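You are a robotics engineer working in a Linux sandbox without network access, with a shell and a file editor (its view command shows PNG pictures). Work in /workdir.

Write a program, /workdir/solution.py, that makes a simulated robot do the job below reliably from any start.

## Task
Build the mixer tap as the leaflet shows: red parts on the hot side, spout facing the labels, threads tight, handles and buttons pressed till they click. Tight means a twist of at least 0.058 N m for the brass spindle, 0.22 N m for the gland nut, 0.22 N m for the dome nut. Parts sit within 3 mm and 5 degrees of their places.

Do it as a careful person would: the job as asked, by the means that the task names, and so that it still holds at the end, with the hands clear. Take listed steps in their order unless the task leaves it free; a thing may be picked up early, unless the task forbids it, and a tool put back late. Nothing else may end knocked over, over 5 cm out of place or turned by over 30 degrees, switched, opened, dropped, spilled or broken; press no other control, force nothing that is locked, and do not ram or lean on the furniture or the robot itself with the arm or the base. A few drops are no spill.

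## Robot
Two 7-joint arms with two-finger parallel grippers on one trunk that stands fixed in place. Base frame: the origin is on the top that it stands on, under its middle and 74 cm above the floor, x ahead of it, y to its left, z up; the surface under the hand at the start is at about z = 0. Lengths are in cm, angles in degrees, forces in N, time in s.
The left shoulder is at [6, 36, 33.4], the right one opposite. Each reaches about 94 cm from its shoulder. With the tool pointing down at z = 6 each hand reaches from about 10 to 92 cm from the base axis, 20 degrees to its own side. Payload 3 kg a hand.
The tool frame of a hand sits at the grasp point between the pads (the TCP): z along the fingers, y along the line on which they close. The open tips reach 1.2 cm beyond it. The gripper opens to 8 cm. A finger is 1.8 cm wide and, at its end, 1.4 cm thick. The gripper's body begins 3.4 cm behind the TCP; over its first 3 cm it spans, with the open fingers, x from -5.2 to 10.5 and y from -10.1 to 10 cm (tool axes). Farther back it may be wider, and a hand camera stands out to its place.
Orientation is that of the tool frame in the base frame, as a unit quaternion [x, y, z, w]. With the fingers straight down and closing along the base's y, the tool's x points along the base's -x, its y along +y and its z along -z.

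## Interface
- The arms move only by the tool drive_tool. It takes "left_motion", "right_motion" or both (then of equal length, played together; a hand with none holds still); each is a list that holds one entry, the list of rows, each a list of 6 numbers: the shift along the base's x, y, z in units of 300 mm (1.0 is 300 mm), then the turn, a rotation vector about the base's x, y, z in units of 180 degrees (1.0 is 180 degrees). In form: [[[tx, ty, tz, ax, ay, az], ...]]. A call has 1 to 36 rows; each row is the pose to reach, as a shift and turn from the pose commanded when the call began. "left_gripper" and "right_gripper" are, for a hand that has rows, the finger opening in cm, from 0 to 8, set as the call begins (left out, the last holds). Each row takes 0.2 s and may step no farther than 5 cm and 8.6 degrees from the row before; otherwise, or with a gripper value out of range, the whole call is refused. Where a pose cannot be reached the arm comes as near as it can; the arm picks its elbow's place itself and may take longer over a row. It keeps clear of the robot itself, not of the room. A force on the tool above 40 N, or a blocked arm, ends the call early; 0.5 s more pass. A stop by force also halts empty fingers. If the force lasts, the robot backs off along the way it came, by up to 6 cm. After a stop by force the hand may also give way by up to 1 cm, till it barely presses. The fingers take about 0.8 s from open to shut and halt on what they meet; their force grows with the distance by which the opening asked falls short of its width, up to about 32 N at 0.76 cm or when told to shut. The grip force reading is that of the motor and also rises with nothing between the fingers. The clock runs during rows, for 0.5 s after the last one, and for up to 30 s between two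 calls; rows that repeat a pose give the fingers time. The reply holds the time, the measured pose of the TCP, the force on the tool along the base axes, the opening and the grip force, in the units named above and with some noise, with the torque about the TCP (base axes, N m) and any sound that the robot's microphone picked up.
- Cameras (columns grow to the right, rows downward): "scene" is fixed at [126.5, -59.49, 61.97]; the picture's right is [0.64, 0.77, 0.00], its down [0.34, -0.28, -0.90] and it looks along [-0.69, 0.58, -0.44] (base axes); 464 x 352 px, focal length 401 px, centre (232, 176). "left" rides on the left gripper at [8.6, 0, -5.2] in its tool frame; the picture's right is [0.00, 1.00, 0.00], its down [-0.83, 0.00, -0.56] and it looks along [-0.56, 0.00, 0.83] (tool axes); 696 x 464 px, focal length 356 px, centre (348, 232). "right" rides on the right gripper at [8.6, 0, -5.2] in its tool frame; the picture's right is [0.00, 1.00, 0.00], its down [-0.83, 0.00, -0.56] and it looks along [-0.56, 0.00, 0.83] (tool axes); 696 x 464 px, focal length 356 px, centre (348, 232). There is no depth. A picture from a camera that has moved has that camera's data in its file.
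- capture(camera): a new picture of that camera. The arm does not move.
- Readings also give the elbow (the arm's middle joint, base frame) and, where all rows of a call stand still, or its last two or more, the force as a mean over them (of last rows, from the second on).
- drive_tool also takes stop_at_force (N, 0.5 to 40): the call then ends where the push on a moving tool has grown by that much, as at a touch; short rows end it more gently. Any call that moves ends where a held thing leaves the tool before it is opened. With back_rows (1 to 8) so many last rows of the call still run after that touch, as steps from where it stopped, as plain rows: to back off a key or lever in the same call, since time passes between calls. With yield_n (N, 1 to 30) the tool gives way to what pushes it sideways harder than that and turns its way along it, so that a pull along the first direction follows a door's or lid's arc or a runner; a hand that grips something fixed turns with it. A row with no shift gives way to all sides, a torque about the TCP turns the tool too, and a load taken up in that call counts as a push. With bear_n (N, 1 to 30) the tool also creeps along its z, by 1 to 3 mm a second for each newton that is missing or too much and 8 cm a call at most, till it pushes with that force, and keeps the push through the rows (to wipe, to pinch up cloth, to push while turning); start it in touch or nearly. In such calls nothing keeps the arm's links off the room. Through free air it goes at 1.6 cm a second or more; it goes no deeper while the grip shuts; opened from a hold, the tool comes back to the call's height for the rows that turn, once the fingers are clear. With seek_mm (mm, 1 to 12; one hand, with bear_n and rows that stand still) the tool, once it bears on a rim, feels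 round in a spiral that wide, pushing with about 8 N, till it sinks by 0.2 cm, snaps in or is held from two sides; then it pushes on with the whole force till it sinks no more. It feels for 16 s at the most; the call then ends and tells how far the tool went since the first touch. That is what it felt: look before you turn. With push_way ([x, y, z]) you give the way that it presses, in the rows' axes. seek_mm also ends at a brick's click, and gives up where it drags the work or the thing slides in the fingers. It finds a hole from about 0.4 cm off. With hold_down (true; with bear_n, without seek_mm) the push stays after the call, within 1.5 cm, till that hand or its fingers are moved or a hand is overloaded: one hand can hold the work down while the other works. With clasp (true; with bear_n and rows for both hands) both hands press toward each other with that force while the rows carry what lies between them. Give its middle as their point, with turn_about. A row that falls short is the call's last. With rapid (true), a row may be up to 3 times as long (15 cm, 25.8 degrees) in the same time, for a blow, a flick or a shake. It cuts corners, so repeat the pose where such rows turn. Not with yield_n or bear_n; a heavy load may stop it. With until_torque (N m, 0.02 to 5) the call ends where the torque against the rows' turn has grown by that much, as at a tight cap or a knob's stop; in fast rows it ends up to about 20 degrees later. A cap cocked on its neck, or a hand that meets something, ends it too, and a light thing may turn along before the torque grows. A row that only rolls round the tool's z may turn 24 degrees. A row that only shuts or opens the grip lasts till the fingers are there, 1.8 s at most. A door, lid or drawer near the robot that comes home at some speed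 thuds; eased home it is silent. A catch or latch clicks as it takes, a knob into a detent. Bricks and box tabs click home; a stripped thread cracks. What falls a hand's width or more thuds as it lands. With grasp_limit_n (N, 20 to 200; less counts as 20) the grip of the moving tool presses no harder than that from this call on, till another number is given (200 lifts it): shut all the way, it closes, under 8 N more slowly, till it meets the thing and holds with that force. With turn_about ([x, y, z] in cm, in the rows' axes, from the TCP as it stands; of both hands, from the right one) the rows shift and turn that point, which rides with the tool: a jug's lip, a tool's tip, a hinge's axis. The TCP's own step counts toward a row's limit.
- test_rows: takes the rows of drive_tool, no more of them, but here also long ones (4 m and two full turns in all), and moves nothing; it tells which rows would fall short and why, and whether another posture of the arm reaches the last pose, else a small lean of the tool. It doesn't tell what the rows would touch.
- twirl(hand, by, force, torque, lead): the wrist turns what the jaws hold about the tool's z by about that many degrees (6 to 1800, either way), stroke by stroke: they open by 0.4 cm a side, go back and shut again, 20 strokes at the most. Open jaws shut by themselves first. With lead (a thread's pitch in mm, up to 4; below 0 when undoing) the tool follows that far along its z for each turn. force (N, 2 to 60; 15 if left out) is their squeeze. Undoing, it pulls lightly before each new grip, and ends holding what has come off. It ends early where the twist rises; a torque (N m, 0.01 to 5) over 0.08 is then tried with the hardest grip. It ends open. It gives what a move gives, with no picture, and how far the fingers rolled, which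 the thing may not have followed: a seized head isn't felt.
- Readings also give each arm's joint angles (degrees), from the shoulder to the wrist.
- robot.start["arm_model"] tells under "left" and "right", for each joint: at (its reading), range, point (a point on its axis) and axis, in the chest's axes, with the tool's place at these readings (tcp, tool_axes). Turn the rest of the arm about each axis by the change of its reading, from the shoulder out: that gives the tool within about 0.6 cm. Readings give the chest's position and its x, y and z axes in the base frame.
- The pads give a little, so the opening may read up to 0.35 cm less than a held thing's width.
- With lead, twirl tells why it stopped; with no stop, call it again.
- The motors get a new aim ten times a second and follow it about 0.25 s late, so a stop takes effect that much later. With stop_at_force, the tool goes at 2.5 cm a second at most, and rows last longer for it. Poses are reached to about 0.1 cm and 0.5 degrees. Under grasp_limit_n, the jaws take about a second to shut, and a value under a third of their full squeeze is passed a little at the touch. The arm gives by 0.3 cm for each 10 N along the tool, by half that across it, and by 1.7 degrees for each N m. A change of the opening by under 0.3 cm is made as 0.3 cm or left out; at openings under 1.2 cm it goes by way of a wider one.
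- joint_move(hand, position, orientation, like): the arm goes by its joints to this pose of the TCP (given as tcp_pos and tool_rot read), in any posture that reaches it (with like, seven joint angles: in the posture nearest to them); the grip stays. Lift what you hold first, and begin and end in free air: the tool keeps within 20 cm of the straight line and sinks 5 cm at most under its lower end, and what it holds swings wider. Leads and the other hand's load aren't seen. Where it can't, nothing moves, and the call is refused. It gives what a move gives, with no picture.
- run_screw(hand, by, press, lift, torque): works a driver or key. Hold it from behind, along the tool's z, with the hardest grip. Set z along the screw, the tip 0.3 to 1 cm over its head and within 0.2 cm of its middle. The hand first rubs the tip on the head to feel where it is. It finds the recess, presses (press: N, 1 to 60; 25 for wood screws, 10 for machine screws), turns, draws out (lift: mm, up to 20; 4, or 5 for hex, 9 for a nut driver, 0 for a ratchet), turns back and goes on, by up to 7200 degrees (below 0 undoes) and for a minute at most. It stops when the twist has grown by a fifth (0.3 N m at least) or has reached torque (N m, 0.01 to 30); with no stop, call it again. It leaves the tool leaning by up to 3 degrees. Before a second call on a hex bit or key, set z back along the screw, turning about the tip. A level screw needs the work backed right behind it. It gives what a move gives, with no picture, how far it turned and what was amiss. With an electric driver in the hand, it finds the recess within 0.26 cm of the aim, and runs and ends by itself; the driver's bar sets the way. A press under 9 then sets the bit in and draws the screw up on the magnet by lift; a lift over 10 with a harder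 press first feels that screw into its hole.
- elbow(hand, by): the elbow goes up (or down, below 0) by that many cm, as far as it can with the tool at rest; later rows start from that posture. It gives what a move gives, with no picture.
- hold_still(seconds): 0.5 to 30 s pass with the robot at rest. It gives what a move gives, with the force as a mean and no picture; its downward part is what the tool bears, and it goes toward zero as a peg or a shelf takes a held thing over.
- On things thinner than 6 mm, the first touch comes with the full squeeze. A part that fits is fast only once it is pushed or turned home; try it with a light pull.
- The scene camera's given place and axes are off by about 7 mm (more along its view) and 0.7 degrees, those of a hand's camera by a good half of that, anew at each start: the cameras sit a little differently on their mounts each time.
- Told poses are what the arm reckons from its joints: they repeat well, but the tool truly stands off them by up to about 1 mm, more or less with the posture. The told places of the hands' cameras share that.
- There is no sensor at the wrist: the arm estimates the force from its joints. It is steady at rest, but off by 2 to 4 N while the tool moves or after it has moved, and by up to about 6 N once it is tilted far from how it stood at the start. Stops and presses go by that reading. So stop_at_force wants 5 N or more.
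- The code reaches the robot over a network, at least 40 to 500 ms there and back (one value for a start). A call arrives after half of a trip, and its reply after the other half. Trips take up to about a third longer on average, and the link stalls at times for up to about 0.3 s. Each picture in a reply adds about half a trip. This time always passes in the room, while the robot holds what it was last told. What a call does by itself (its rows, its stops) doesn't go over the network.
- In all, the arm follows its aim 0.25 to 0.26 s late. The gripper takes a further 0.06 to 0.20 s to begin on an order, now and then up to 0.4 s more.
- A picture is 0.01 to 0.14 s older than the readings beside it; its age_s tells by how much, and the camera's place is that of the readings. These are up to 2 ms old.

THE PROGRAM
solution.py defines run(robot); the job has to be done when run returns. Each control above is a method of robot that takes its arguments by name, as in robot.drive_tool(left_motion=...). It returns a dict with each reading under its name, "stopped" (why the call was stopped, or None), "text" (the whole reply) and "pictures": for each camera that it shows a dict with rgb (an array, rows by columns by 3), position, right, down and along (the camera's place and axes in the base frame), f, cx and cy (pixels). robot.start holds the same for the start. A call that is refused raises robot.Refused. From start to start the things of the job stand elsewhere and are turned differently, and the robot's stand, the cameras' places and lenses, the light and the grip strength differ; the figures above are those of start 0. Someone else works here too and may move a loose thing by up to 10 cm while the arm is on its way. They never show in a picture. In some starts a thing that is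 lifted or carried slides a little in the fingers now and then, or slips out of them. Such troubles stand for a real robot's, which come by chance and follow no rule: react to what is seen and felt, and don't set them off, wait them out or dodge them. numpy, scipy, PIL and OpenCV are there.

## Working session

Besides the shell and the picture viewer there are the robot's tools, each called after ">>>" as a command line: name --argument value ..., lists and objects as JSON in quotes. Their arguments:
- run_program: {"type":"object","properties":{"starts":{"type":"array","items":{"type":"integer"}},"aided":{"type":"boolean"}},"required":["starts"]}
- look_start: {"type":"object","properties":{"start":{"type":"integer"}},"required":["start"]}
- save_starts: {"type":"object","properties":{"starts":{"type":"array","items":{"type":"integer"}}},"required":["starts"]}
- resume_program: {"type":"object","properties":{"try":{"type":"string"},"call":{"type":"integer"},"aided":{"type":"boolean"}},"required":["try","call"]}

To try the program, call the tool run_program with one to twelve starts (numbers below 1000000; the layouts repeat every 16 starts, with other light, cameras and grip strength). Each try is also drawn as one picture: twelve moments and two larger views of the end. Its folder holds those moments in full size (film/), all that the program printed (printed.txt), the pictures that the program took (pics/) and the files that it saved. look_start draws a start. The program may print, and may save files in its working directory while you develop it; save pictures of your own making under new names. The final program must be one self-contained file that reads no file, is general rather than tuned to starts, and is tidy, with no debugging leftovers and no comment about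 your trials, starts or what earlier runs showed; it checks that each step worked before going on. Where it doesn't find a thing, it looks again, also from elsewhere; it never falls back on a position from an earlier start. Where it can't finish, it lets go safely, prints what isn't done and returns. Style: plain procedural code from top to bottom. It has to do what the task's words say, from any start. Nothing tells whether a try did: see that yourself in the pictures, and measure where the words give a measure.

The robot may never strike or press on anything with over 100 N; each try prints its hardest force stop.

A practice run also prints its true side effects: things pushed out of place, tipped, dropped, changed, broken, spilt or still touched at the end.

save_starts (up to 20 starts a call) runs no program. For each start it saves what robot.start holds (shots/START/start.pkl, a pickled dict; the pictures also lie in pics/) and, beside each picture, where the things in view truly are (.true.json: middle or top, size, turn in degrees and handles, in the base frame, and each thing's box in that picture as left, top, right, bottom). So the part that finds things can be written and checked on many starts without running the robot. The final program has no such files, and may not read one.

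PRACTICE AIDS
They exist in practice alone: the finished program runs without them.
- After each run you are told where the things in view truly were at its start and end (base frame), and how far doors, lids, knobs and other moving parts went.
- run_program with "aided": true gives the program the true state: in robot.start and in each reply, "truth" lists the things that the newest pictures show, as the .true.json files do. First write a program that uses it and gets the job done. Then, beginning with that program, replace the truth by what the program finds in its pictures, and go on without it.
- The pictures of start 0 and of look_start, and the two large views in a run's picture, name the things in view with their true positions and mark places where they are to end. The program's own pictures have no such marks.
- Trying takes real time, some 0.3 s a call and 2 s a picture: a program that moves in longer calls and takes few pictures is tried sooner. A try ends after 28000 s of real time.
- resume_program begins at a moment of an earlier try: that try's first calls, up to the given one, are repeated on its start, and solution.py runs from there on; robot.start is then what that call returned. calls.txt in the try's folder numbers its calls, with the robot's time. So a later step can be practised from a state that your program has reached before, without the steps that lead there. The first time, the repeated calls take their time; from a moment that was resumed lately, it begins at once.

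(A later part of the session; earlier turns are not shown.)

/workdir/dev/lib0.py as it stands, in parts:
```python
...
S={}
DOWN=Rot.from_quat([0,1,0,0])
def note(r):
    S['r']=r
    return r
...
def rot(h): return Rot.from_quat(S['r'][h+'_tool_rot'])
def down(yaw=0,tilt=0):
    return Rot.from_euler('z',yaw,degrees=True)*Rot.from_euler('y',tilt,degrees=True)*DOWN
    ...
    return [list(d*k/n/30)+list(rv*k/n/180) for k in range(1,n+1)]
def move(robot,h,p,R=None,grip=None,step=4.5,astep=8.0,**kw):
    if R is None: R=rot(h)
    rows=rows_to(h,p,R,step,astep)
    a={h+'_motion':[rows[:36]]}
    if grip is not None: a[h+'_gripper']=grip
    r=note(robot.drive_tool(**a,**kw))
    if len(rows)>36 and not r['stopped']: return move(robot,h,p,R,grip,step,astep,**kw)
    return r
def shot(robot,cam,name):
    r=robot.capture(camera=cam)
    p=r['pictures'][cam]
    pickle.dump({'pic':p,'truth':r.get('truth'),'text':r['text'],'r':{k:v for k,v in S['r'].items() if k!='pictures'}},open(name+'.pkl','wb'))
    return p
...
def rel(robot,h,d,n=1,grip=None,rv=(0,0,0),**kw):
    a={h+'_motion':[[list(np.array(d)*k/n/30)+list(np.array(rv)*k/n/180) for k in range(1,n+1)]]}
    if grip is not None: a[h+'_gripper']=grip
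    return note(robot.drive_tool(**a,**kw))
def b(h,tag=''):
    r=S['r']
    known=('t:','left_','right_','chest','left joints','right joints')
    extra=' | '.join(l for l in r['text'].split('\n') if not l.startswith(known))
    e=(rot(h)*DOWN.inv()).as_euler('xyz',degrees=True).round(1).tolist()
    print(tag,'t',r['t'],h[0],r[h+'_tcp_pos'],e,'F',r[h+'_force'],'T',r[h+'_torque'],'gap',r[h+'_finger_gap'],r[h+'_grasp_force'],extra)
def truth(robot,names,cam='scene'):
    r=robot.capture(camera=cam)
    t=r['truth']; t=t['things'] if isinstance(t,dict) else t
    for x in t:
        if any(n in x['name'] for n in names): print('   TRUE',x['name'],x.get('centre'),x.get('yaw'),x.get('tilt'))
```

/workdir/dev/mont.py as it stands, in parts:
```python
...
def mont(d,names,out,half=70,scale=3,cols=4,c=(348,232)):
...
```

```bash
cd /workdir; head -24 runs/006_start0/printed.txt | cut -c1-110; python3 -c "
from dev.mont import *
mont('runs/006_start0','v_held v_above v_in v_done s_held s_offer8 s_offer3 s_offer0 s_got s_above0 s_above1 v_top'.split(),'v/a.png',half=125,scale=1.4,c=(348,330))
"
```

```text
at t 3.5 r [53.88, -28.52, 9.95] [-0.0, -0.2, 0.1] F [-0.1, -0.7, -0.1] T [0.28, -0.04, -0.06] gap 3.0 0.0 
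zero t 4.4 r [53.85, -28.55, 9.95] [-0.0, -0.3, 0.1] F [0.1, -0.7, -0.3] T [0.29, -0.01, -0.02] gap 3.0 0.1 
zero t 5.3 r [53.85, -28.56, 9.95] [-0.0, -0.3, 0.1] F [0.2, -0.7, -0.2] T [0.28, -0.01, -0.02] gap 3.0 0.1 
zero t 6.3 r [53.85, -28.56, 9.95] [-0.0, -0.3, 0.1] F [0.1, -0.7, -0.2] T [0.29, -0.02, -0.03] gap 3.0 0.0 
still t 8.0 r [53.85, -28.56, 9.95] [-0.0, -0.3, 0.1] F [0.1, -0.8, -0.2] T [0.29, -0.02, -0.03] gap 3.0 0.0 
still t 9.9 r [53.85, -28.56, 9.95] [-0.0, -0.3, 0.1] F [0.0, -0.8, -0.3] T [0.29, -0.02, -0.02] gap 3.0 0.1 
+.03x t 10.8 r [53.85, -28.56, 9.95] [-0.0, -0.3, 0.1] F [0.0, -0.8, -0.3] T [0.28, -0.02, -0.02] gap 3.0 0.0 
+.03x t 11.7 r [53.96, -28.53, 10.02] [-0.0, -0.3, 0.1] F [-0.1, -0.4, 0.7] T [0.23, 0.02, -0.09] gap 3.0 0.1 
+.03x t 12.6 r [53.95, -28.54, 10.02] [-0.0, -0.3, 0.1] F [-0.1, -0.5, 0.7] T [0.24, 0.02, -0.08] gap 3.0 0.0 
-.05y t 13.6 r [53.95, -28.53, 10.02] [-0.0, -0.3, 0.1] F [-0.2, -0.4, 0.8] T [0.24, 0.01, -0.08] gap 3.0 0.0 
-.05y t 14.5 r [54.01, -28.59, 10.0] [-0.0, -0.3, 0.1] F [-0.7, 0.6, -0.2] T [0.14, -0.03, -0.01] gap 3.0 0.1 
-.05y t 15.4 r [53.95, -28.68, 10.0] [-0.0, -0.3, 0.1] F [-0.6, 0.6, 0.1] T [0.16, -0.02, 0.0] gap 3.0 0.0 
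back t 16.3 r [53.91, -28.5, 10.01] [-0.0, -0.3, 0.1] F [-1.0, 0.0, 0.9] T [0.13, -0.03, 0.03] gap 3.0 0.2 
dn t 17.6 r [53.89, -28.55, 7.05] [-0.0, -0.3, 0.1] F [0.3, -0.1, 1.7] T [0.15, -0.01, 0.09] gap 3.0 0.0 
up t 18.9 r [53.91, -28.52, 9.97] [-0.0, -0.3, 0.1] F [-0.5, -0.3, 0.5] T [0.15, -0.01, -0.03] gap 3.0 0.0 
dn t 20.2 r [53.87, -28.54, 6.98] [-0.0, -0.3, 0.1] F [-0.3, -0.4, 0.3] T [0.27, -0.06, -0.02] gap 3.0 0.1 
up t 21.6 r [53.83, -28.56, 10.04] [-0.0, -0.5, 0.1] F [-0.5, 0.0, -0.3] T [0.11, -0.09, -0.06] gap 3.0 0.0 
dn t 22.9 r [53.86, -28.55, 7.0] [-0.0, -0.3, 0.1] F [-0.4, -0.2, 0.0] T [0.18, -0.12, 0.11] gap 3.0 0.1 
up t 24.2 r [53.83, -28.5, 10.01] [-0.0, -0.3, 0.1] F [0.5, 0.5, -0.6] T [0.11, 0.05, -0.02] gap 3.0 0.0 
pre t 25.5 r [53.92, -28.52, 4.36] [-0.0, 0.1, -0.3] F [-0.2, 0.3, 1.0] T [0.03, 0.05, 0.02] gap 3.0 0.0 
grip t 28.5 r [53.9, -28.53, 4.32] [-0.0, 0.2, -0.3] F [0.0, 0.3, 1.0] T [0.05, 0.05, 0.0] gap 0.46 19.4 
lift t 29.8 r [53.91, -28.52, 13.33] [-0.1, 0.2, -0.3] F [-0.2, -0.3, -0.3] T [0.2, -0.06, 0.01] gap 0.46 19.9
above t 31.6 r [50.59, -11.14, 13.21] [0.0, 0.2, 0.0] F [-0.1, -1.2, 0.6] T [0.35, -0.09, 0.09] gap 0.46 19.9 
above t 32.5 r [50.47, -11.11, 12.01] [0.0, -0.5, 0.0] F [0.2, -0.5, -0.1] T [0.1, 0.06, 0.11] gap 0.46 19.6 
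```

View /workdir/v/a.png

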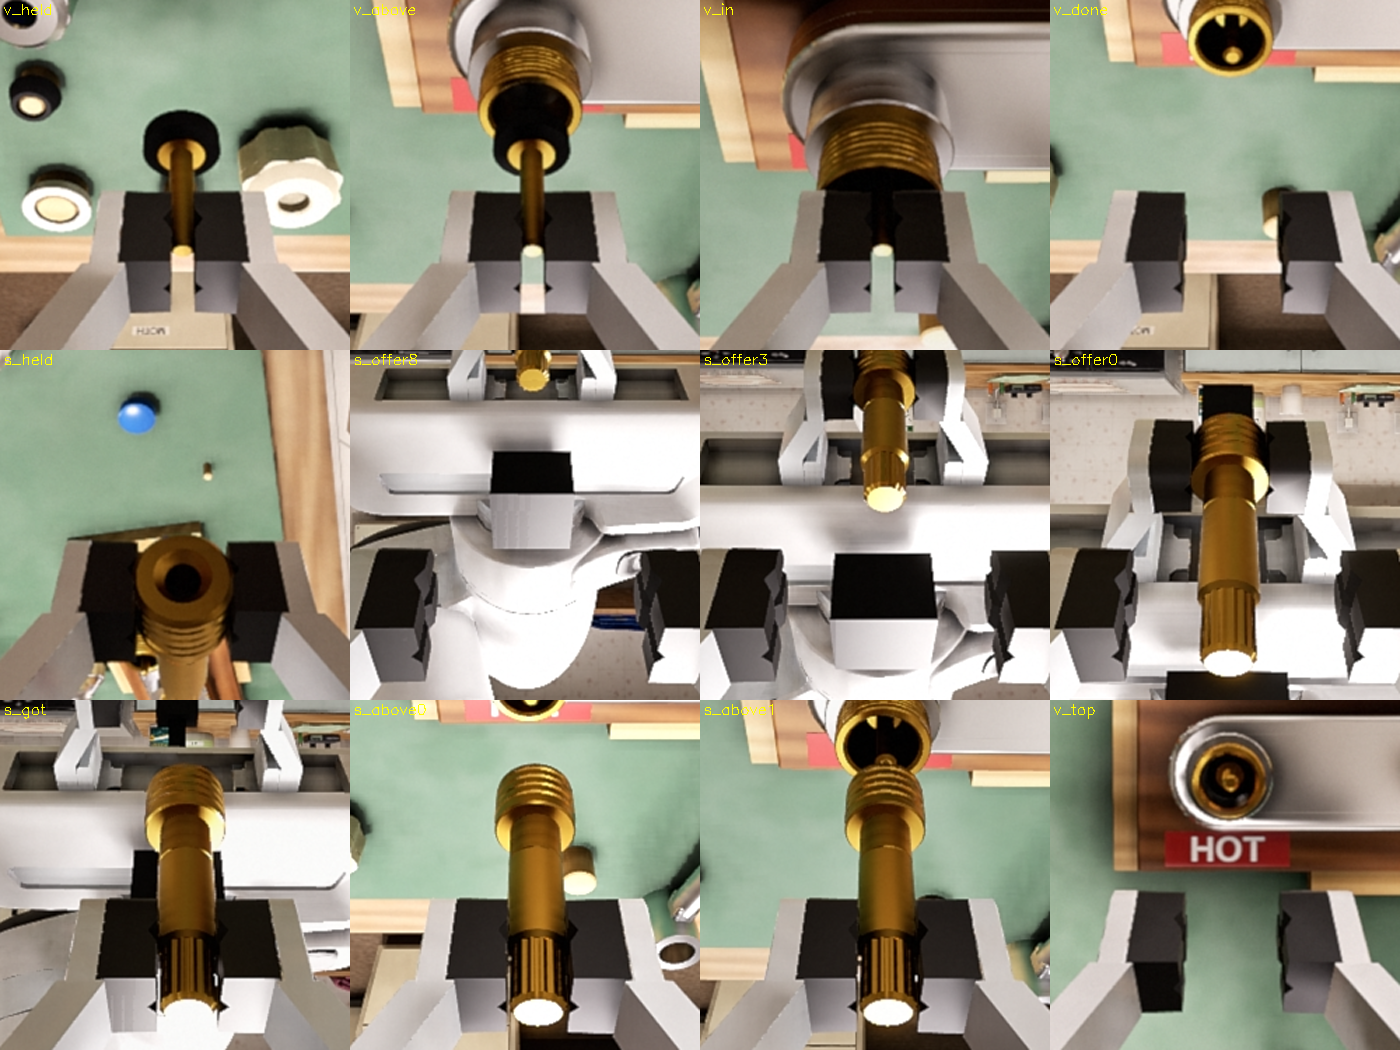

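```bash
cd /workdir && tail -3 runs/006_start0/calls.txt; cat > dev/e5.py <<'EOF'
X,Y=50.5,-11.15
def pick(robot,h,p,gap,lim=200,R=None):
    R=R or down(0)
    move(robot,h,[p[0],p[1],20],R,grip=gap)
    move(robot,h,[p[0],p[1],p[2]+3],R)
    move(robot,h,p,R,step=1)
    rel(robot,h,[0,0,0],grip=0,grasp_limit_n=lim); b(h,'grip')
    rel(robot,h,[0,0,20-p[2]],6); b(h,'lift')
def run(robot):
    note(robot.start); note(robot.hold_still(seconds=.5))
    h='left'
    move(robot,h,[X-.05,Y,14.3],down(0)); b(h,'above')
    rel(robot,h,[0,0,-4],10,stop_at_force=5); b(h,'in'); truth(robot,['spindle'],h)
    for k in range(4):
        r=note(robot.twirl(hand=h,by=360,force=30,torque=0.075,lead=3.0)); b(h,'twirl'); truth(robot,['spindle'],h)
        if k==0: print(r['text'])
        if 'twist' in r['text'] and k: break
    rel(robot,h,[0,0,7],2,grip=4); shot(robot,h,'spindle'); truth(robot,['spindle','valve'],h)
EOF
cat dev/lib0.py dev/e5.py > solution.py
```

```text
58 74.8 s drive_tool
59 75.0 s capture
60 75.3 s capture
```

>>> resume_program --try "006_start0" --call 60 --aided true

```text
start 0: the program ran to its end; ended at 167 s after 13 calls; force stops 0; side effects: none; picture: runs/007_start0/film.png
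truly, at the start (base frame, cm): red jumper valve middle [59.3, 18.1, 2.5], turned -21.0 degrees; brass washer middle [67.0, -28.5, 2.2], turned 90.0 degrees; cone packing middle [59.5, -35.0, 2.3], turned 90.0 degrees; black jumper valve middle [53.9, -28.5, 2.5], turned 155.0 degrees; brass washer middle [67.0, 26.5, 2.2], turned 90.0 degrees; cone packing middle [59.5, 33.0, 2.3], turned 90.0 degrees; spout seal middle [67.0, -35.0, 2.2], turned 90.0 degrees; swivel spout middle [65.7, 0.1, 2.9], turned -105.0 degrees; brass spindle middle [43.5, -34.1, 1.7], turned 168.0 degrees; gland nut middle [54.5, -34.5, 2.0], turned -150.0 degrees; fluted handle middle [64.0, -23.3, 2.6], turned 96.0 degrees; red index button middle [71.4, 19.7, 1.7], turned 177.0 degrees; brass spindle middle [65.6, 9.6, 1.7], turned 110.0 degrees; gland nut middle [51.3, 19.6, 2.0], turned 91.0 degrees; fluted handle middle [34.9, 25.2, 1.7], turned -141.0 degrees; blue index button middle [47.4, -27.7, 1.7], turned 146.0 degrees
truly, at the end (base frame, cm): red jumper valve middle [59.3, 18.1, 2.5], turned -21.0 degrees; brass washer middle [67.0, -28.5, 2.2], turned 90.0 degrees; cone packing middle [59.5, -35.0, 2.3], turned 90.0 degrees; spout seal middle [67.0, -35.0, 2.2], turned 90.0 degrees; swivel spout middle [65.7, 0.1, 2.9], turned -105.0 degrees; brass spindle middle [50.5, -11.1, 9.1], turned -42.0 degrees; gland nut middle [54.5, -34.5, 2.0], turned -150.0 degrees; fluted handle middle [64.0, -23.3, 2.6], turned 96.0 degrees; red index button middle [71.4, 19.7, 1.7], turned 177.0 degrees; brass spindle middle [65.6, 9.6, 1.7], turned 110.0 degrees; gland nut middle [51.3, 19.6, 2.0], turned 91.0 degrees; fluted handle middle [34.9, 25.2, 1.7], turned -141.0 degrees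; blue index button middle [47.4, -27.7, 1.7], turned 146.0 degrees; dome nut middle [61.0, 27.8, 1.9], turned -60.0 degrees; mixer body middle [50.5, -1.0, 5.9], turned 90.0 degrees; tap board middle [55.5, -1.0, 1.6], turned 90.0 degrees
above t 77.6 l [50.49, -11.22, 14.29] [0.3, -0.1, 0.2] F [-0.5, 0.5, -1.6] T [0.06, -0.05, 0.12] gap 1.09 31.8 
in t 79.7 l [50.43, -11.17, 12.28] [0.2, -0.1, 0.2] F [-1.4, 1.6, 0.6] T [-0.2, -0.14, 0.14] gap 1.09 32.0 stopped in row 7 (left hand): the force on the tool changed by as much as was asked; the commanded pose now lies on the row's line, as far along as the tool got
   TRUE brass spindle [50.5, -11.1, 10.0] -87.0 0
   TRUE brass spindle [65.6, 9.6, 1.7] 110.0 96
twirl t 100.7 l [50.49, -11.16, 12.04] [0.0, 0.0, 179.8] F [-0.9, 1.3, 0.0] T [-0.23, -0.04, 0.08] gap 1.89 0.0 fingers rolled: 360.0 | strokes: 3
   TRUE brass spindle [50.5, -11.1, 9.7] -84.0 0
   TRUE brass spindle [65.6, 9.6, 1.7] 110.0 96
t: 100.7
left_tcp_pos: [50.49, -11.16, 12.04]
left_tool_rot: [1.0, -0.002, 0.0, 0.0]
left_force: [-0.9, 1.3, 0.0]
left_mean force: [-0.73, 1.17, 0.11]
left_torque: [-0.23, -0.04, 0.08]
left_finger_gap: 1.89
left_grasp_force: 0.0
left_joint angles: [22.9, 36.0, 26.0, 104.1, -21.5, 44.8, -120.2]
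left_elbow: [27.21, 23.09, 54.6]
right_tcp_pos: [50.04, -30.04, 30.04]
right_tool_rot: [0.0, 1.0, 0.0, 0.001]
right_force: [-0.1, 1.2, -0.3]
right_mean force: [-0.17, 1.16, -0.15]
right_torque: [-0.02, 0.07, -0.06]
right_finger_gap: 4.03
right_grasp_force: 0.0
right_joint angles: [2.2, -15.7, 5.3, 140.8, 1.7, 54.7, 6.4]
right_elbow: [5.3, -35.28, 66.0]
chest position: [0.0, -0.01, 33.42]
chest axes: [[1.0, 0.0, 0.0], [0.0, 1.0, 0.0], [0.0, 0.0, 1.0]]
fingers rolled: 360.0
strokes: 3
twirl t 128.1 l [50.52, -11.17, 11.72] [-0.5, 0.3, 179.5] F [-1.1, -0.2, -0.6] T [-0.04, -0.13, 0.06] gap 1.89 0.0 fingers rolled: 360.0 | strokes: 3
   TRUE brass spindle [50.5, -11.1, 9.4] -83.0 0
   TRUE brass spindle [65.6, 9.6, 1.7] 110.0 96
twirl t 164.9 l [50.47, -11.18, 11.5] [-0.0, 0.3, -91.1] F [0.3, 0.9, 0.0] T [-0.05, 0.1, 0.09] gap 1.85 0.1 fingers rolled: 296.0 | strokes: 5 | stopped: the twist at the wrist rose to the torque asked for
   TRUE brass spindle [50.5, -11.1, 9.1] -42.0 0
   TRUE brass spindle [65.6, 9.6, 1.7] 110.0 96
   TRUE red jumper valve [59.3, 18.1, 2.5] -21.0 0
   TRUE black jumper valve [50.4, -11.2, 7.1] 154.0 0
   TRUE brass spindle [50.5, -11.1, 9.1] -42.0 0
   TRUE brass spindle [65.6, 9.6, 1.7] 110.0 96
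```

```bash
cd /workdir && cat runs/007_start0/calls.txt | tail -15; cat > dev/e6.py <<'EOF'
X,Y=50.5,-11.15
def pick(robot,h,p,gap,lim=200,R=None):
    R=R or down(0)
    move(robot,h,[p[0],p[1],20],R,grip=gap)
    move(robot,h,[p[0],p[1],p[2]+3],R)
    move(robot,h,p,R,step=1)
    rel(robot,h,[0,0,0],grip=0,grasp_limit_n=lim); b(h,'grip')
    rel(robot,h,[0,0,20-p[2]],6); b(h,'lift')
def over(robot,h,z,x=X,y=Y):
    move(robot,h,[x,y,20]); move(robot,h,[x,y,z+1]); move(robot,h,[x,y,z])
def tz(robot,h,n,d):
    o=[]
    for k in range(n):
        r=rel(robot,h,[0,0,0],rv=[0,0,-d]); o.append((round(rot(h).as_euler('xyz',degrees=True)[2]),r[h+'_torque'][2]))
        if 'sound' in r['text'] or 'crack' in r['text']: b(h)
    print(o)
def run(robot):
    note(robot.start); note(robot.hold_still(seconds=.5))
    h='left'
    move(robot,h,[X,Y,16],down(60)); move(robot,h,[X,Y,11.2],step=1)
    print('free'); tz(robot,h,6,3)
    rel(robot,h,[0,0,0],grip=0); b(h,'grip')
    tz(robot,h,14,3); truth(robot,['spindle'],h)
    rel(robot,h,[0,0,0],grip=3); tz(robot,h,3,3)
    rel(robot,h,[0,0,8],2,grip=4)
    pick(robot,h,[67,26.5,2.7],4,20); shot(robot,h,'w_held')
    over(robot,h,13.3); shot(robot,h,'w_over');truth(robot,['washer'],h)
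    rel(robot,h,[0,0,-5],10,stop_at_force=5); b(h,'in'); truth(robot,['washer'],h)
    rel(robot,h,[0,0,.1]);rel(robot,h,[0,0,0],grip=4); rel(robot,h,[0,0,9],2); shot(robot,h,'w_done');truth(robot,['washer'],h)
    pick(robot,h,[59.5,33,2.7],4,20); shot(robot,h,'p_held')
    over(robot,h,13.5); truth(robot,['packing'],h)
    rel(robot,h,[0,0,-5],10,stop_at_force=5); b(h,'in'); truth(robot,['packing'],h)
    rel(robot,h,[0,0,.1]);rel(robot,h,[0,0,0],grip=4); rel(robot,h,[0,0,9],2); shot(robot,h,'p_done');truth(robot,['packing','washer'],h)
    pick(robot,h,[51.3,19.6,2.5],5.5); shot(robot,h,'g_held')
    over(robot,h,14.3); truth(robot,['gland'],h)
    rel(robot,h,[0,0,-6],12,stop_at_force=6); b(h,'in'); truth(robot,['gland'],h)
    for k in range(6):
        r=note(robot.twirl(hand=h,by=360,force=25,torque=0.3,lead=2.0)); b(h,'twirl'); truth(robot,['gland'],h)
        if 'stopped' in r['text']: break
    rel(robot,h,[0,0,7],2,grip=5); shot(robot,h,'g_done'); truth(robot,['gland','spindle'],h)
EOF
sed -i "s/if any(n in x\['name'\] for n in names): print/if any(n in x['name'] for n in names) and x['centre'][2]>4: print/" dev/lib0.py
cat dev/lib0.py dev/e6.py > solution.py
```

```text
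59 75.0 s capture
60 75.3 s capture
61 76.7 s hold_still
62 77.6 s drive_tool
63 79.7 s drive_tool
64 79.9 s capture
65 100.7 s twirl
66 100.9 s capture
67 128.1 s twirl
68 128.3 s capture
69 164.9 s twirl
70 165.1 s capture
71 166.3 s drive_tool
72 166.6 s capture
73 166.9 s capture
```

>>> resume_program --try "007_start0" --call 71 --aided true

```text
start 0: the program ran to its end; ended at 261 s after 82 calls; force stops 1, the hardest at 44 N; side effects: none; picture: runs/008_start0/film.png
truly, at the start (base frame, cm): red jumper valve middle [59.3, 18.1, 2.5], turned -21.0 degrees; brass washer middle [67.0, -28.5, 2.2], turned 90.0 degrees; cone packing middle [59.5, -35.0, 2.3], turned 90.0 degrees; black jumper valve middle [53.9, -28.5, 2.5], turned 155.0 degrees; brass washer middle [67.0, 26.5, 2.2], turned 90.0 degrees; cone packing middle [59.5, 33.0, 2.3], turned 90.0 degrees; spout seal middle [67.0, -35.0, 2.2], turned 90.0 degrees; swivel spout middle [65.7, 0.1, 2.9], turned -105.0 degrees; brass spindle middle [43.5, -34.1, 1.7], turned 168.0 degrees; gland nut middle [54.5, -34.5, 2.0], turned -150.0 degrees; fluted handle middle [64.0, -23.3, 2.6], turned 96.0 degrees; red index button middle [71.4, 19.7, 1.7], turned 177.0 degrees; brass spindle middle [65.6, 9.6, 1.7], turned 110.0 degrees; gland nut middle [51.3, 19.6, 2.0], turned 91.0 degrees; fluted handle middle [34.9, 25.2, 1.7], turned -141.0 degrees; blue index button middle [47.4, -27.7, 1.7], turned 146.0 degrees
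truly, at the end (base frame, cm): red jumper valve middle [59.3, 18.1, 2.5], turned -21.0 degrees; brass washer middle [67.0, -28.5, 2.2], turned 90.0 degrees; cone packing middle [59.5, -35.0, 2.3], turned 90.0 degrees; brass washer middle [50.4, -11.1, 8.0], turned 89.0 degrees; cone packing middle [50.5, -11.2, 8.5], turned 95.0 degrees; spout seal middle [67.0, -35.0, 2.2], turned 90.0 degrees; swivel spout middle [65.6, 0.1, 2.9], turned -105.0 degrees; brass spindle middle [50.5, -11.1, 9.1], turned -48.0 degrees; gland nut middle [54.5, -34.5, 2.0], turned -150.0 degrees; fluted handle middle [64.0, -23.3, 2.6], turned 96.0 degrees; red index button middle [71.4, 19.7, 1.7], turned 177.0 degrees; brass spindle middle [65.6, 9.6, 1.7], turned 110.0 degrees; gland nut middle [51.3, 19.6, 2.0], turned 91.0 degrees; fluted handle middle [34.9, 25.2, 1.7], turned -141.0 degrees; blue index button middle [47.4, -27.7, 1.7], turned 146.0 degrees; dome nut middle [61.0, 27.8, 1.9], turned -60.0 degrees
ap 1.09 32.1 
[(-141, 0.1), (-144, 0.06), (-147, 0.17), (-150, 0.25), (-153, 0.1), (-156, 0.17), (-159, 0.25), (-162, -0.02), (-165, 0.06), (-168, -0.12), (-171, 0.22), (-174, 0.16), (-177, 0.09), (-180, 0.22)]
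   TRUE brass spindle [50.5, -11.1, 9.1] -48.0 0
[(177, 0.1), (174, 0.23), (171, 0.07)]
grip t 205.9 l [66.99, 26.56, 2.75] [-0.2, 0.0, 0.1] F [-0.3, 1.6, 0.6] T [-0.32, -0.03, 0.07] gap 2.39 17.2 
lift t 207.9 l [66.92, 26.52, 20.01] [-0.2, 0.1, -0.0] F [-1.1, 0.5, -0.3] T [-0.17, -0.16, 0.05] gap 2.39 17.7 
   TRUE brass washer [50.5, -11.0, 12.8] 89.0 0
in t 216.4 l [50.48, -11.11, 9.22] [-0.2, 0.2, -0.2] F [-1.0, -0.4, 0.5] T [-0.06, -0.15, -0.01] gap 2.42 17.9 stopped in row 10 (left hand): the force on the tool changed by as much as was asked; the commanded pose now lies on the row's line, as far along as the tool got
   TRUE brass washer [50.5, -11.1, 8.8] 89.0 14
   TRUE brass washer [50.4, -11.1, 8.0] 89.0 0
grip t 228.2 l [59.49, 33.05, 2.65] [0.0, 0.0, -0.1] F [-0.8, -0.3, -0.4] T [-0.02, -0.12, 0.08] gap 2.29 18.7 
lift t 230.1 l [59.49, 33.1, 19.98] [0.1, 0.0, -0.1] F [-1.0, 0.1, -0.2] T [0.06, -0.09, -0.02] gap 2.29 18.7 
   TRUE cone packing [50.5, -11.0, 13.2] 90.0 1
in t 237.6 l [50.52, -11.12, 11.38] [0.3, -0.0, 0.1] F [-1.2, -0.6, -0.6] T [-0.09, -0.22, 0.24] gap 2.29 18.6 stopped in row 6 (left hand): the force on the tool changed by as much as was asked; the commanded pose now lies on the row's line, as far along as the tool got
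   TRUE cone packing [50.6, -11.1, 11.1] 90.0 9
   TRUE brass washer [50.4, -11.1, 8.0] 89.0 0
   TRUE cone packing [50.5, -11.2, 8.5] 95.0 0
grip t 248.5 l [51.37, 19.66, 4.44] [-0.2, 0.0, 0.0] F [-0.9, 0.0, 0.5] T [-0.1, -0.09, 0.21] gap 0.0 24.9 stops so far: 1, the hardest at 44 N
lift t 250.4 l [51.31, 19.62, 22.05] [-0.2, -0.1, 0.0] F [-0.7, -0.6, -0.1] T [0.21, -0.04, -0.14] gap 0.0 24.9 stops so far: 1, the hardest at 44 N
in t 256.7 l [50.46, -11.23, 13.23] [-0.1, 0.0, 0.0] F [-0.8, 0.9, 1.9] T [0.0, -0.05, 0.13] gap 0.0 25.0 stops so far: 1, the hardest at 44 N | stopped in row 4 (left hand): the force on the tool changed by as much as was asked; the commanded pose now lies on the row's line, as far along as the tool got
twirl t 259.2 l [50.55, -11.14, 13.25] [-0.2, 0.0, 0.0] F [-1.4, 1.3, 0.8] T [0.06, -0.11, 0.06] gap 0.0 25.2 stops so far: 1, the hardest at 44 N | fingers rolled: 0.0 | strokes: 0 | stopped: the jaws are shut, and hold nothing
   TRUE brass spindle [50.5, -11.1, 9.1] -48.0 0
```

```bash
cd /workdir; head -4 runs/008_start0/printed.txt | cut -c1-220; tail -32 runs/008_start0/calls.txt | tr '\n' ';'; python3 -c "
from dev.mont import *
mont('runs/008_start0','w_held w_over w_done p_held p_done g_held'.split(),'v/a.png',half=135,scale=1.3,c=(348,300),cols=3)
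"
```

```text
free
[(-123, 0.11), (-126, 0.19), (-129, 0.12), (-132, 0.13), (-135, 0.08), (-138, 0.14)]
grip t 180.6 l [50.51, -11.12, 11.17] [0.2, -0.1, 42.1] F [-1.0, 0.4, 0.7] T [-0.13, -0.19, 0.14] gap 1.09 32.1 
[(-141, 0.1), (-144, 0.06), (-147, 0.17), (-150, 0.25), (-153, 0.1), (-156, 0.17), (-159, 0.25), (-162, -0.02), (-165, 0.06), (-168, -0.12), (-171, 0.22), (-174, 0.16), (-177, 0.09), (-180, 0.22)]
122 226.5 s drive_tool;123 228.2 s drive_tool;124 230.1 s drive_tool;125 230.3 s capture;126 233.3 s drive_tool;127 234.4 s drive_tool;128 235.3 s drive_tool;129 235.6 s capture;130 237.6 s drive_tool;131 237.8 s capture;132 238.8 s drive_tool;133 240.1 s drive_tool;134 241.2 s drive_tool;135 241.4 s capture;136 241.8 s capture;137 244.4 s drive_tool;138 245.9 s drive_tool;139 247.2 s drive_tool;140 248.5 s drive_tool;141 250.4 s drive_tool;142 250.6 s capture;143 252.8 s drive_tool;144 253.9 s drive_tool;145 254.9 s drive_tool;146 255.1 s capture;147 256.7 s drive_tool;148 256.9 s capture;149 259.2 s twirl;150 259.4 s capture;151 260.7 s drive_tool;152 260.9 s capture;153 261.2 s capture;
```

View /workdir/v/a.png

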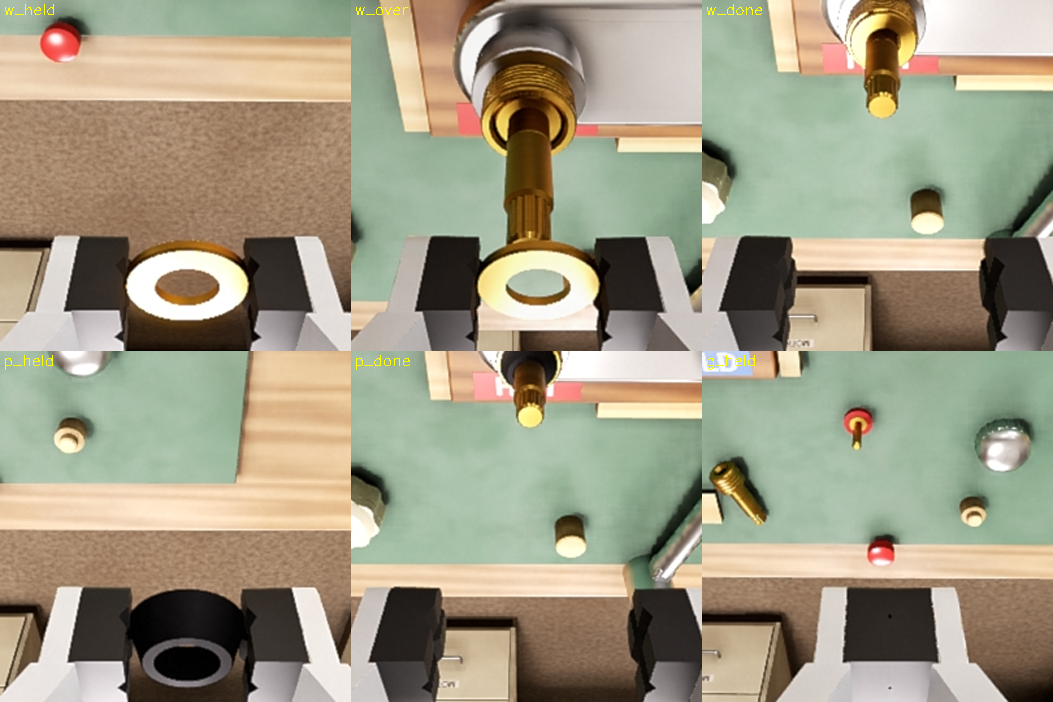

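```bash
cd /workdir && cat > dev/e7h.py <<'EOF'
X,Y=50.5,-11.15
def pick(robot,h,p,gap,lim=200,R=None):
    R=R or down(0)
    move(robot,h,[p[0],p[1],20],R,grip=gap)
    move(robot,h,[p[0],p[1],p[2]+3],R)
    move(robot,h,p,R,step=1,stop_at_force=8)
    rel(robot,h,[0,0,0],grip=0,grasp_limit_n=lim); b(h,'grip')
    rel(robot,h,[0,0,20-p[2]],6); b(h,'lift')
def over(robot,h,z,x=X,y=Y,R=None):
    move(robot,h,[x,y,20],R or down(0)); move(robot,h,[x,y,z+1]); move(robot,h,[x,y,z])
def home(robot,h):
    q=S['r'][h+'_joint angles'][6]
    y=(rot(h)*DOWN.inv()).as_euler('xyz',degrees=True)[2]
    if q<-100 and y<0: y+=360
    n=int(abs(y)/20)+1
    rel(robot,h,[0,0,0],n,rv=[0,0,-y])
EOF
cat > dev/e7.py <<'EOF'
def run(robot):
    note(robot.start); note(robot.hold_still(seconds=.5))
    h='left'
    pick(robot,h,[51.3,19.6,2.5],5.5,R=down(90)); shot(robot,h,'g_held')
    over(robot,h,14.3); truth(robot,['gland'],h)
    rel(robot,h,[0,0,-6],12,stop_at_force=6); b(h,'in'); truth(robot,['gland'],h)
    for k in range(6):
        r=note(robot.twirl(hand=h,by=360,force=25,torque=0.26,lead=2.0)); b(h,'twirl'); truth(robot,['gland'],h)
        if 'stopped:' in r['text'].replace('stops so',''): break
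    for t in (.3,.35,.4):
        r=note(robot.twirl(hand=h,by=60,force=25,torque=t,lead=2.0)); b(h,'twirl%g'%t); truth(robot,['gland'],h)
    rel(robot,h,[0,0,9],2,grip=5); home(robot,h); shot(robot,h,'g_done'); truth(robot,['gland','spindle'],h)
    pick(robot,h,[34.9,25.2,2.3],7,R=down(0)); shot(robot,h,'h_held')
    over(robot,h,15.2); truth(robot,['handle'],h)
    rel(robot,h,[0,0,-3],10,stop_at_force=6); b(h,'in'); truth(robot,['handle'],h)
    for f in (10,18,28):
        rel(robot,h,[0,0,0],8,bear_n=f); b(h,'bear%d'%f); truth(robot,['handle'],h)
    rel(robot,h,[0,0,0],grip=7); rel(robot,h,[0,0,7],2); shot(robot,h,'h_done'); truth(robot,['handle','spindle'],h)
    pick(robot,h,[71.4,19.7,2.5],4); shot(robot,h,'b_held')
    over(robot,h,16.2); truth(robot,['button'],h)
    rel(robot,h,[0,0,-3],10,stop_at_force=6); b(h,'in'); truth(robot,['button'],h)
    for f in (10,18,28):
        rel(robot,h,[0,0,0],8,bear_n=f); b(h,'bear%d'%f); truth(robot,['button'],h)
    rel(robot,h,[0,0,0],grip=4); rel(robot,h,[0,0,7],2); shot(robot,h,'b_done'); truth(robot,['handle','button'],h)
EOF
cat dev/lib0.py dev/e7h.py dev/e7.py > solution.py
```

```text
(no output)
```

>>> resume_program --try "008_start0" --call 134 --aided true

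```text
start 0: the program crashed; ended at 1260 s after 1058 calls; force stops 0; side effects: none; picture: runs/009_start0/film.png
truly, at the start (base frame, cm): red jumper valve middle [59.3, 18.1, 2.5], turned -21.0 degrees; brass washer middle [67.0, -28.5, 2.2], turned 90.0 degrees; cone packing middle [59.5, -35.0, 2.3], turned 90.0 degrees; black jumper valve middle [53.9, -28.5, 2.5], turned 155.0 degrees; brass washer middle [67.0, 26.5, 2.2], turned 90.0 degrees; cone packing middle [59.5, 33.0, 2.3], turned 90.0 degrees; spout seal middle [67.0, -35.0, 2.2], turned 90.0 degrees; swivel spout middle [65.7, 0.1, 2.9], turned -105.0 degrees; brass spindle middle [43.5, -34.1, 1.7], turned 168.0 degrees; gland nut middle [54.5, -34.5, 2.0], turned -150.0 degrees; fluted handle middle [64.0, -23.3, 2.6], turned 96.0 degrees; red index button middle [71.4, 19.7, 1.7], turned 177.0 degrees; brass spindle middle [65.6, 9.6, 1.7], turned 110.0 degrees; gland nut middle [51.3, 19.6, 2.0], turned 91.0 degrees; fluted handle middle [34.9, 25.2, 1.7], turned -141.0 degrees; blue index button middle [47.4, -27.7, 1.7], turned 146.0 degrees
truly, at the end (base frame, cm): red jumper valve middle [59.3, 18.1, 2.5], turned -21.0 degrees; brass washer middle [67.0, -28.5, 2.2], turned 90.0 degrees; cone packing middle [59.5, -35.0, 2.3], turned 90.0 degrees; cone packing middle [50.4, -11.2, 8.5], turned 94.0 degrees; spout seal middle [67.0, -35.0, 2.2], turned 90.0 degrees; swivel spout middle [65.6, 0.1, 2.9], turned -105.0 degrees; brass spindle middle [50.4, -11.2, 9.1], turned -52.0 degrees; gland nut middle [54.5, -34.5, 2.0], turned -150.0 degrees; fluted handle middle [64.0, -23.3, 2.6], turned 96.0 degrees; red index button middle [71.4, 19.7, 1.7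], turned 177.0 degrees; brass spindle middle [65.6, 9.6, 1.7], turned 110.0 degrees; gland nut middle [50.4, -11.2, 8.6], turned 53.0 degrees; fluted handle middle [34.9, 25.2, 1.7], turned -141.0 degrees; blue index button middle [47.4, -27.7, 1.7], turned 146.0 degrees; dome nut middle [61.0, 27.8, 1.9], turned -60.0 degrees; mixer body middle [50.4, -1.0, 5.9], turned 90.0 degrees
, in run
    pick(robot,h,[71.4,19.7,2.5],4); shot(robot,h,'b_held')
    ~~~~^^^^^^^^^^^^^^^^^^^^^^^^^^^
  File "solution.py", line 56, in pick
    move(robot,h,p,R,step=1,stop_at_force=8)
    ~~~~^^^^^^^^^^^^^^^^^^^^^^^^^^^^^^^^^^^^
  File "solution.py", line 23, in move
    if len(rows)>36 and not r['stopped']: return move(robot,h,p,R,grip,step,astep,**kw)
                                                 ~~~~^^^^^^^^^^^^^^^^^^^^^^^^^^^^^^^^^^
  File "solution.py", line 23, in move
    if len(rows)>36 and not r['stopped']: return move(robot,h,p,R,grip,step,astep,**kw)
                                                 ~~~~^^^^^^^^^^^^^^^^^^^^^^^^^^^^^^^^^^
  File "solution.py", line 23, in move
    if len(rows)>36 and not r['stopped']: return move(robot,h,p,R,grip,step,astep,**kw)
                                                 ~~~~^^^^^^^^^^^^^^^^^^^^^^^^^^^^^^^^^^
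  [Previous line repeated 983 more times]
  File "solution.py", line 22, in move
    r=note(robot.drive_tool(**a,**kw))
           ~~~~~~~~~~~~~~~~^^^^^^^^^^
    ~~~~~~~~~^^^^^^^^^^^^^^^^^^^^^^^^^^^^^^^^^^^^^^^^^^^^^^^^^^^^^^^^^^^^^^^^^^^^^^^^^^^^^^^^^^^^
    for chunk in iterable:
                 ^^^^^^^^
    yield from _iterencode_dict(o, _current_indent_level)
    yield from chunks
    yield from chunks
    yield from chunks
    yield from chunks
    yield buf + _floatstr(value)
                ~~~~~~~~~^^^^^^^
RecursionError: maximum recursion depth exceeded
```

```bash
cd /workdir; head -30 runs/009_start0/printed.txt | cut -c1-330; grep -n twirl runs/009_start0/calls.txt
```

```text
grip t 250.7 l [51.37, 19.53, 2.84] [-0.2, 1.1, 89.7] F [-2.6, -0.8, 6.6] T [-0.55, -0.19, 0.03] gap 3.63 32.4 
lift t 252.6 l [51.28, 19.65, 20.07] [-0.0, 0.3, 89.8] F [-1.5, 0.8, -2.3] T [-0.12, -0.36, -0.02] gap 3.63 31.6 
   TRUE gland nut [50.6, -11.2, 13.5] 1.0 1
in t 261.0 l [50.52, -11.17, 10.76] [-0.1, -0.3, -0.1] F [-3.2, 1.1, -0.8] T [0.08, -0.31, 0.15] gap 3.63 31.6 stopped in row 9 (left hand): the force on the tool changed by as much as was asked; the commanded pose now lies on the row's line, as far along as the tool got
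   TRUE gland nut [50.6, -11.2, 9.9] 1.0 1
twirl t 285.5 l [50.4, -11.25, 10.99] [-0.0, -0.3, -89.8] F [-0.3, -1.1, 0.9] T [0.19, -0.14, 0.08] gap 1.11 20.6 fingers rolled: 270.0 | strokes: 2 | stopped: the grip shut on nothing
   TRUE gland nut [50.4, -11.2, 8.6] 89.0 0
twirl0.3 t 291.7 l [50.4, -11.27, 10.98] [0.2, -0.1, -150.1] F [-1.0, 0.7, 1.8] T [-0.07, -0.2, 0.11] gap 1.91 0.0 fingers rolled: 60.0 | strokes: 1
   TRUE gland nut [50.4, -11.2, 8.6] 89.0 0
twirl0.35 t 298.6 l [50.34, -11.13, 11.0] [0.0, 0.4, 150.1] F [-0.6, 0.6, 0.2] T [0.02, -0.21, 0.2] gap 1.91 0.1 fingers rolled: 60.0 | strokes: 1
   TRUE gland nut [50.4, -11.2, 8.6] 88.0 0
twirl0.4 t 305.1 l [50.4, -11.04, 11.0] [-0.2, 0.1, 90.3] F [-0.2, 0.4, 0.5] T [-0.04, -0.07, 0.18] gap 1.91 0.1 fingers rolled: 60.0 | strokes: 1
   TRUE gland nut [50.4, -11.2, 8.6] 88.0 0
   TRUE brass spindle [50.4, -11.2, 9.1] -52.0 0
   TRUE gland nut [50.4, -11.2, 8.6] 88.0 0
grip t 335.1 l [48.83, -4.23, 17.25] [-0.4, -0.3, 64.3] F [-0.7, -0.1, -0.2] T [0.07, -0.07, 0.05] gap 0.0 24.2 
lift t 337.0 l [48.79, -4.12, 35.02] [-0.4, -0.2, 64.3] F [-1.1, -0.1, 1.3] T [-0.02, -0.09, 0.05] gap 0.0 24.1 
in t 343.6 l [49.61, -7.84, 21.61] [-0.1, -0.4, 64.8] F [-1.4, 1.3, -0.6] T [-0.05, -0.1, 0.12] gap 0.0 24.4 
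bear10 t 346.3 l [49.63, -7.86, 18.25] [-0.1, -0.4, 64.8] F [-1.6, 0.1, 0.7] T [-0.02, -0.34, 0.04] gap 0.0 24.3 
bear18 t 348.9 l [49.65, -7.85, 13.55] [0.0, -0.4, 64.8] F [-0.2, 0.4, 1.0] T [-0.13, 0.04, 0.16] gap 0.0 24.5 
bear28 t 351.6 l [49.66, -7.83, 8.79] [0.0, -0.4, 64.8] F [-0.4, 0.4, -0.2] T [-0.13, -0.07, -0.06] gap 0.0 24.4 
   TRUE brass spindle [50.4, -11.2, 9.1] -52.0 0
Traceback (most recent call last):
  File "solution.py", line 85, in run
    pick(robot,h,[71.4,19.7,2.5],4); shot(robot,h,'b_held')
    ~~~~^^^^^^^^^^^^^^^^^^^^^^^^^^^
65:65 100.7 s twirl
67:67 128.1 s twirl
69:69 164.9 s twirl
148:148 285.5 s twirl
150:150 291.7 s twirl
152:152 298.6 s twirl
154:154 305.1 s twirl
```

```bash
cd /workdir && sed -i 's/^def move(robot,h,p,R=None,grip=None,step=4.5,astep=8.0,\*\*kw):/def move(robot,h,p,R=None,grip=None,step=4.5,astep=8.0,again=True,**kw):/; s/if len(rows)>36 and not r\[.stopped.\]: return move(robot,h,p,R,grip,step,astep,\*\*kw)/if len(rows)>36 and again and not r["stopped"]: return move(robot,h,p,R,grip,step,astep,False,**kw)/' dev/lib0.py && cat > dev/e8.py <<'EOF'
import time
def run(robot):
    t0=time.time()
    note(robot.start); r=note(robot.hold_still(seconds=.5)); print(r['text'])
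    h='left'
    r=rel(robot,h,[0,0,9],2,grip=5); b(h); print(r[h+'_joint angles'])
    r=rel(robot,h,[0,0,0],5,rv=[0,0,-90]); print(r['text'],r['stopped'],list(r))
    r=move(robot,h,[50,10,20],down(0)); b(h); print(r[h+'_joint angles'])
    print(time.time()-t0)
EOF
cat dev/lib0.py dev/e7h.py dev/e8.py > solution.py
```

```text
(no output)
```

>>> resume_program --try "009_start0" --call 154 --aided true

```text
start 0: the program ran to its end; ended at 310 s after 4 calls; force stops 0; side effects: none; picture: runs/010_start0/film.png
truly, at the start (base frame, cm): red jumper valve middle [59.3, 18.1, 2.5], turned -21.0 degrees; brass washer middle [67.0, -28.5, 2.2], turned 90.0 degrees; cone packing middle [59.5, -35.0, 2.3], turned 90.0 degrees; black jumper valve middle [53.9, -28.5, 2.5], turned 155.0 degrees; brass washer middle [67.0, 26.5, 2.2], turned 90.0 degrees; cone packing middle [59.5, 33.0, 2.3], turned 90.0 degrees; spout seal middle [67.0, -35.0, 2.2], turned 90.0 degrees; swivel spout middle [65.7, 0.1, 2.9], turned -105.0 degrees; brass spindle middle [43.5, -34.1, 1.7], turned 168.0 degrees; gland nut middle [54.5, -34.5, 2.0], turned -150.0 degrees; fluted handle middle [64.0, -23.3, 2.6], turned 96.0 degrees; red index button middle [71.4, 19.7, 1.7], turned 177.0 degrees; brass spindle middle [65.6, 9.6, 1.7], turned 110.0 degrees; gland nut middle [51.3, 19.6, 2.0], turned 91.0 degrees; fluted handle middle [34.9, 25.2, 1.7], turned -141.0 degrees; blue index button middle [47.4, -27.7, 1.7], turned 146.0 degrees
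truly, at the end (base frame, cm): red jumper valve middle [59.3, 18.1, 2.5], turned -21.0 degrees; brass washer middle [67.0, -28.5, 2.2], turned 90.0 degrees; cone packing middle [59.5, -35.0, 2.3], turned 90.0 degrees; brass washer middle [50.4, -11.1, 8.0], turned 89.0 degrees; cone packing middle [50.4, -11.2, 8.5], turned 94.0 degrees; spout seal middle [67.0, -35.0, 2.2], turned 90.0 degrees; swivel spout middle [65.6, 0.1, 2.9], turned -105.0 degrees; brass spindle middle [50.4, -11.2, 9.1], turned -52.0 degrees; gland nut middle [54.5, -34.5, 2.0], turned -150.0 degrees; fluted handle middle [64.0, -23.3, 2.6], turned 96.0 degrees; red index button middle [71.4, 19.7, 1.7], turned 177.0 degrees; brass spindle middle [65.6, 9.6, 1.7], turned 110.0 degrees; gland nut middle [50.4, -11.2, 8.6], turned 88.0 degrees; fluted handle middle [34.9, 25.2, 1.7], turned -141.0 degrees; blue index button middle [47.4, -27.7, 1.7], turned 146.0 degrees; dome nut middle [61.0, 27.8, 1.9], turned -60.0 degrees
0.0]
left_force: [-0.2, 0.4, 0.5]
left_mean force: [-0.2, 0.44, 0.56]
left_torque: [-0.04, -0.06, 0.18]
left_finger_gap: 1.91
left_grasp_force: 0.0
left_joint angles: [2.6, 48.3, 50.4, 102.4, -46.6, 52.4, -195.7]
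left_elbow: [32.79, 28.39, 50.49]
right_tcp_pos: [50.02, -30.05, 30.0]
right_tool_rot: [0.0, 1.0, 0.0, 0.001]
right_force: [-0.6, -0.5, -0.8]
right_mean force: [-0.59, -0.63, -0.9]
right_torque: [0.16, 0.04, -0.05]
right_finger_gap: 4.03
right_grasp_force: 0.0
right_joint angles: [2.2, -15.7, 5.3, 140.8, 1.7, 54.7, 6.4]
right_elbow: [5.3, -35.28, 66.0]
chest position: [0.0, -0.01, 33.42]
chest axes: [[1.0, 0.0, 0.0], [0.0, 1.0, 0.0], [0.0, 0.0, 1.0]]
 t 307.5 l [50.44, -11.03, 19.96] [-0.2, 0.2, 90.3] F [-1.2, 0.4, -0.2] T [-0.04, 0.04, 0.03] gap 5.02 0.0 
[-1.9, 40.8, 57.3, 102.0, -39.7, 59.6, -199.2]
t: 309.4
left_tcp_pos: [50.44, -11.07, 19.97]
left_tool_rot: [-0.542, 0.84, -0.002, -0.001]
left_force: [-0.7, 0.2, 0.5]
left_torque: [0.01, 0.04, 0.17]
left_finger_gap: 5.02
left_grasp_force: 0.0
left_joint angles: [-13.3, 85.1, 95.2, 98.3, -84.4, 94.1, -209.0]
left_elbow: [38.49, 35.2, 36.9]
left hand out of reach, approached as far as the arm can: row 2 (row 2: joint 7 at its end (1 is at the shoulder); short by 0.0 cm and 12.0 degrees)
right_tcp_pos: [50.01, -30.07, 30.0]
right_tool_rot: [0.0, 1.0, 0.0, 0.001]
right_force: [-1.0, 0.0, -0.6]
right_torque: [0.18, -0.02, 0.05]
right_finger_gap: 4.03
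right_grasp_force: 0.1
right_joint angles: [2.2, -15.7, 5.3, 140.8, 1.7, 54.7, 6.3]
right_elbow: [5.3, -35.28, 66.0]
left joints allow a turn about the tool's z of: [0.0, -330.0]
chest position: [0.0, -0.01, 33.42]
chest axes: [[1.0, 0.0, 0.0], [0.0, 1.0, 0.0], [0.0, 0.0, 1.0]] None ['stopped', 'text', 't', 'left_tcp_pos', 'left_tool_rot', 'left_force', 'left_torque', 'left_finger_gap', 'left_grasp_force', 'left_joint angles', 'left_elbow', 'left hand out of reach, approached as far as the arm can', 'right_tcp_pos', 'right_tool_rot', 'right_force', 'right_torque', 'right_finger_gap', 'right_grasp_force', 'right_joint angles', 'right_elbow', "left joints allow a turn about the tool's z of", 'chest position', 'chest axes', 'truth', 'pictures']
 t 310.4 l [50.42, -11.08, 19.98] [-0.1, 0.2, 65.7] F [-0.8, 0.3, 0.5] T [0.0, 0.04, 0.17] gap 5.02 0.0 left hand out of reach, approached as far as the arm can: row 1 (row 1: joint 7 at its end (1 is at the shoulder); short by 2.3 cm and 7.0 degrees)
[-13.3, 85.1, 95.2, 98.3, -84.4, 94.1, -208.9]
6.453448534011841
```

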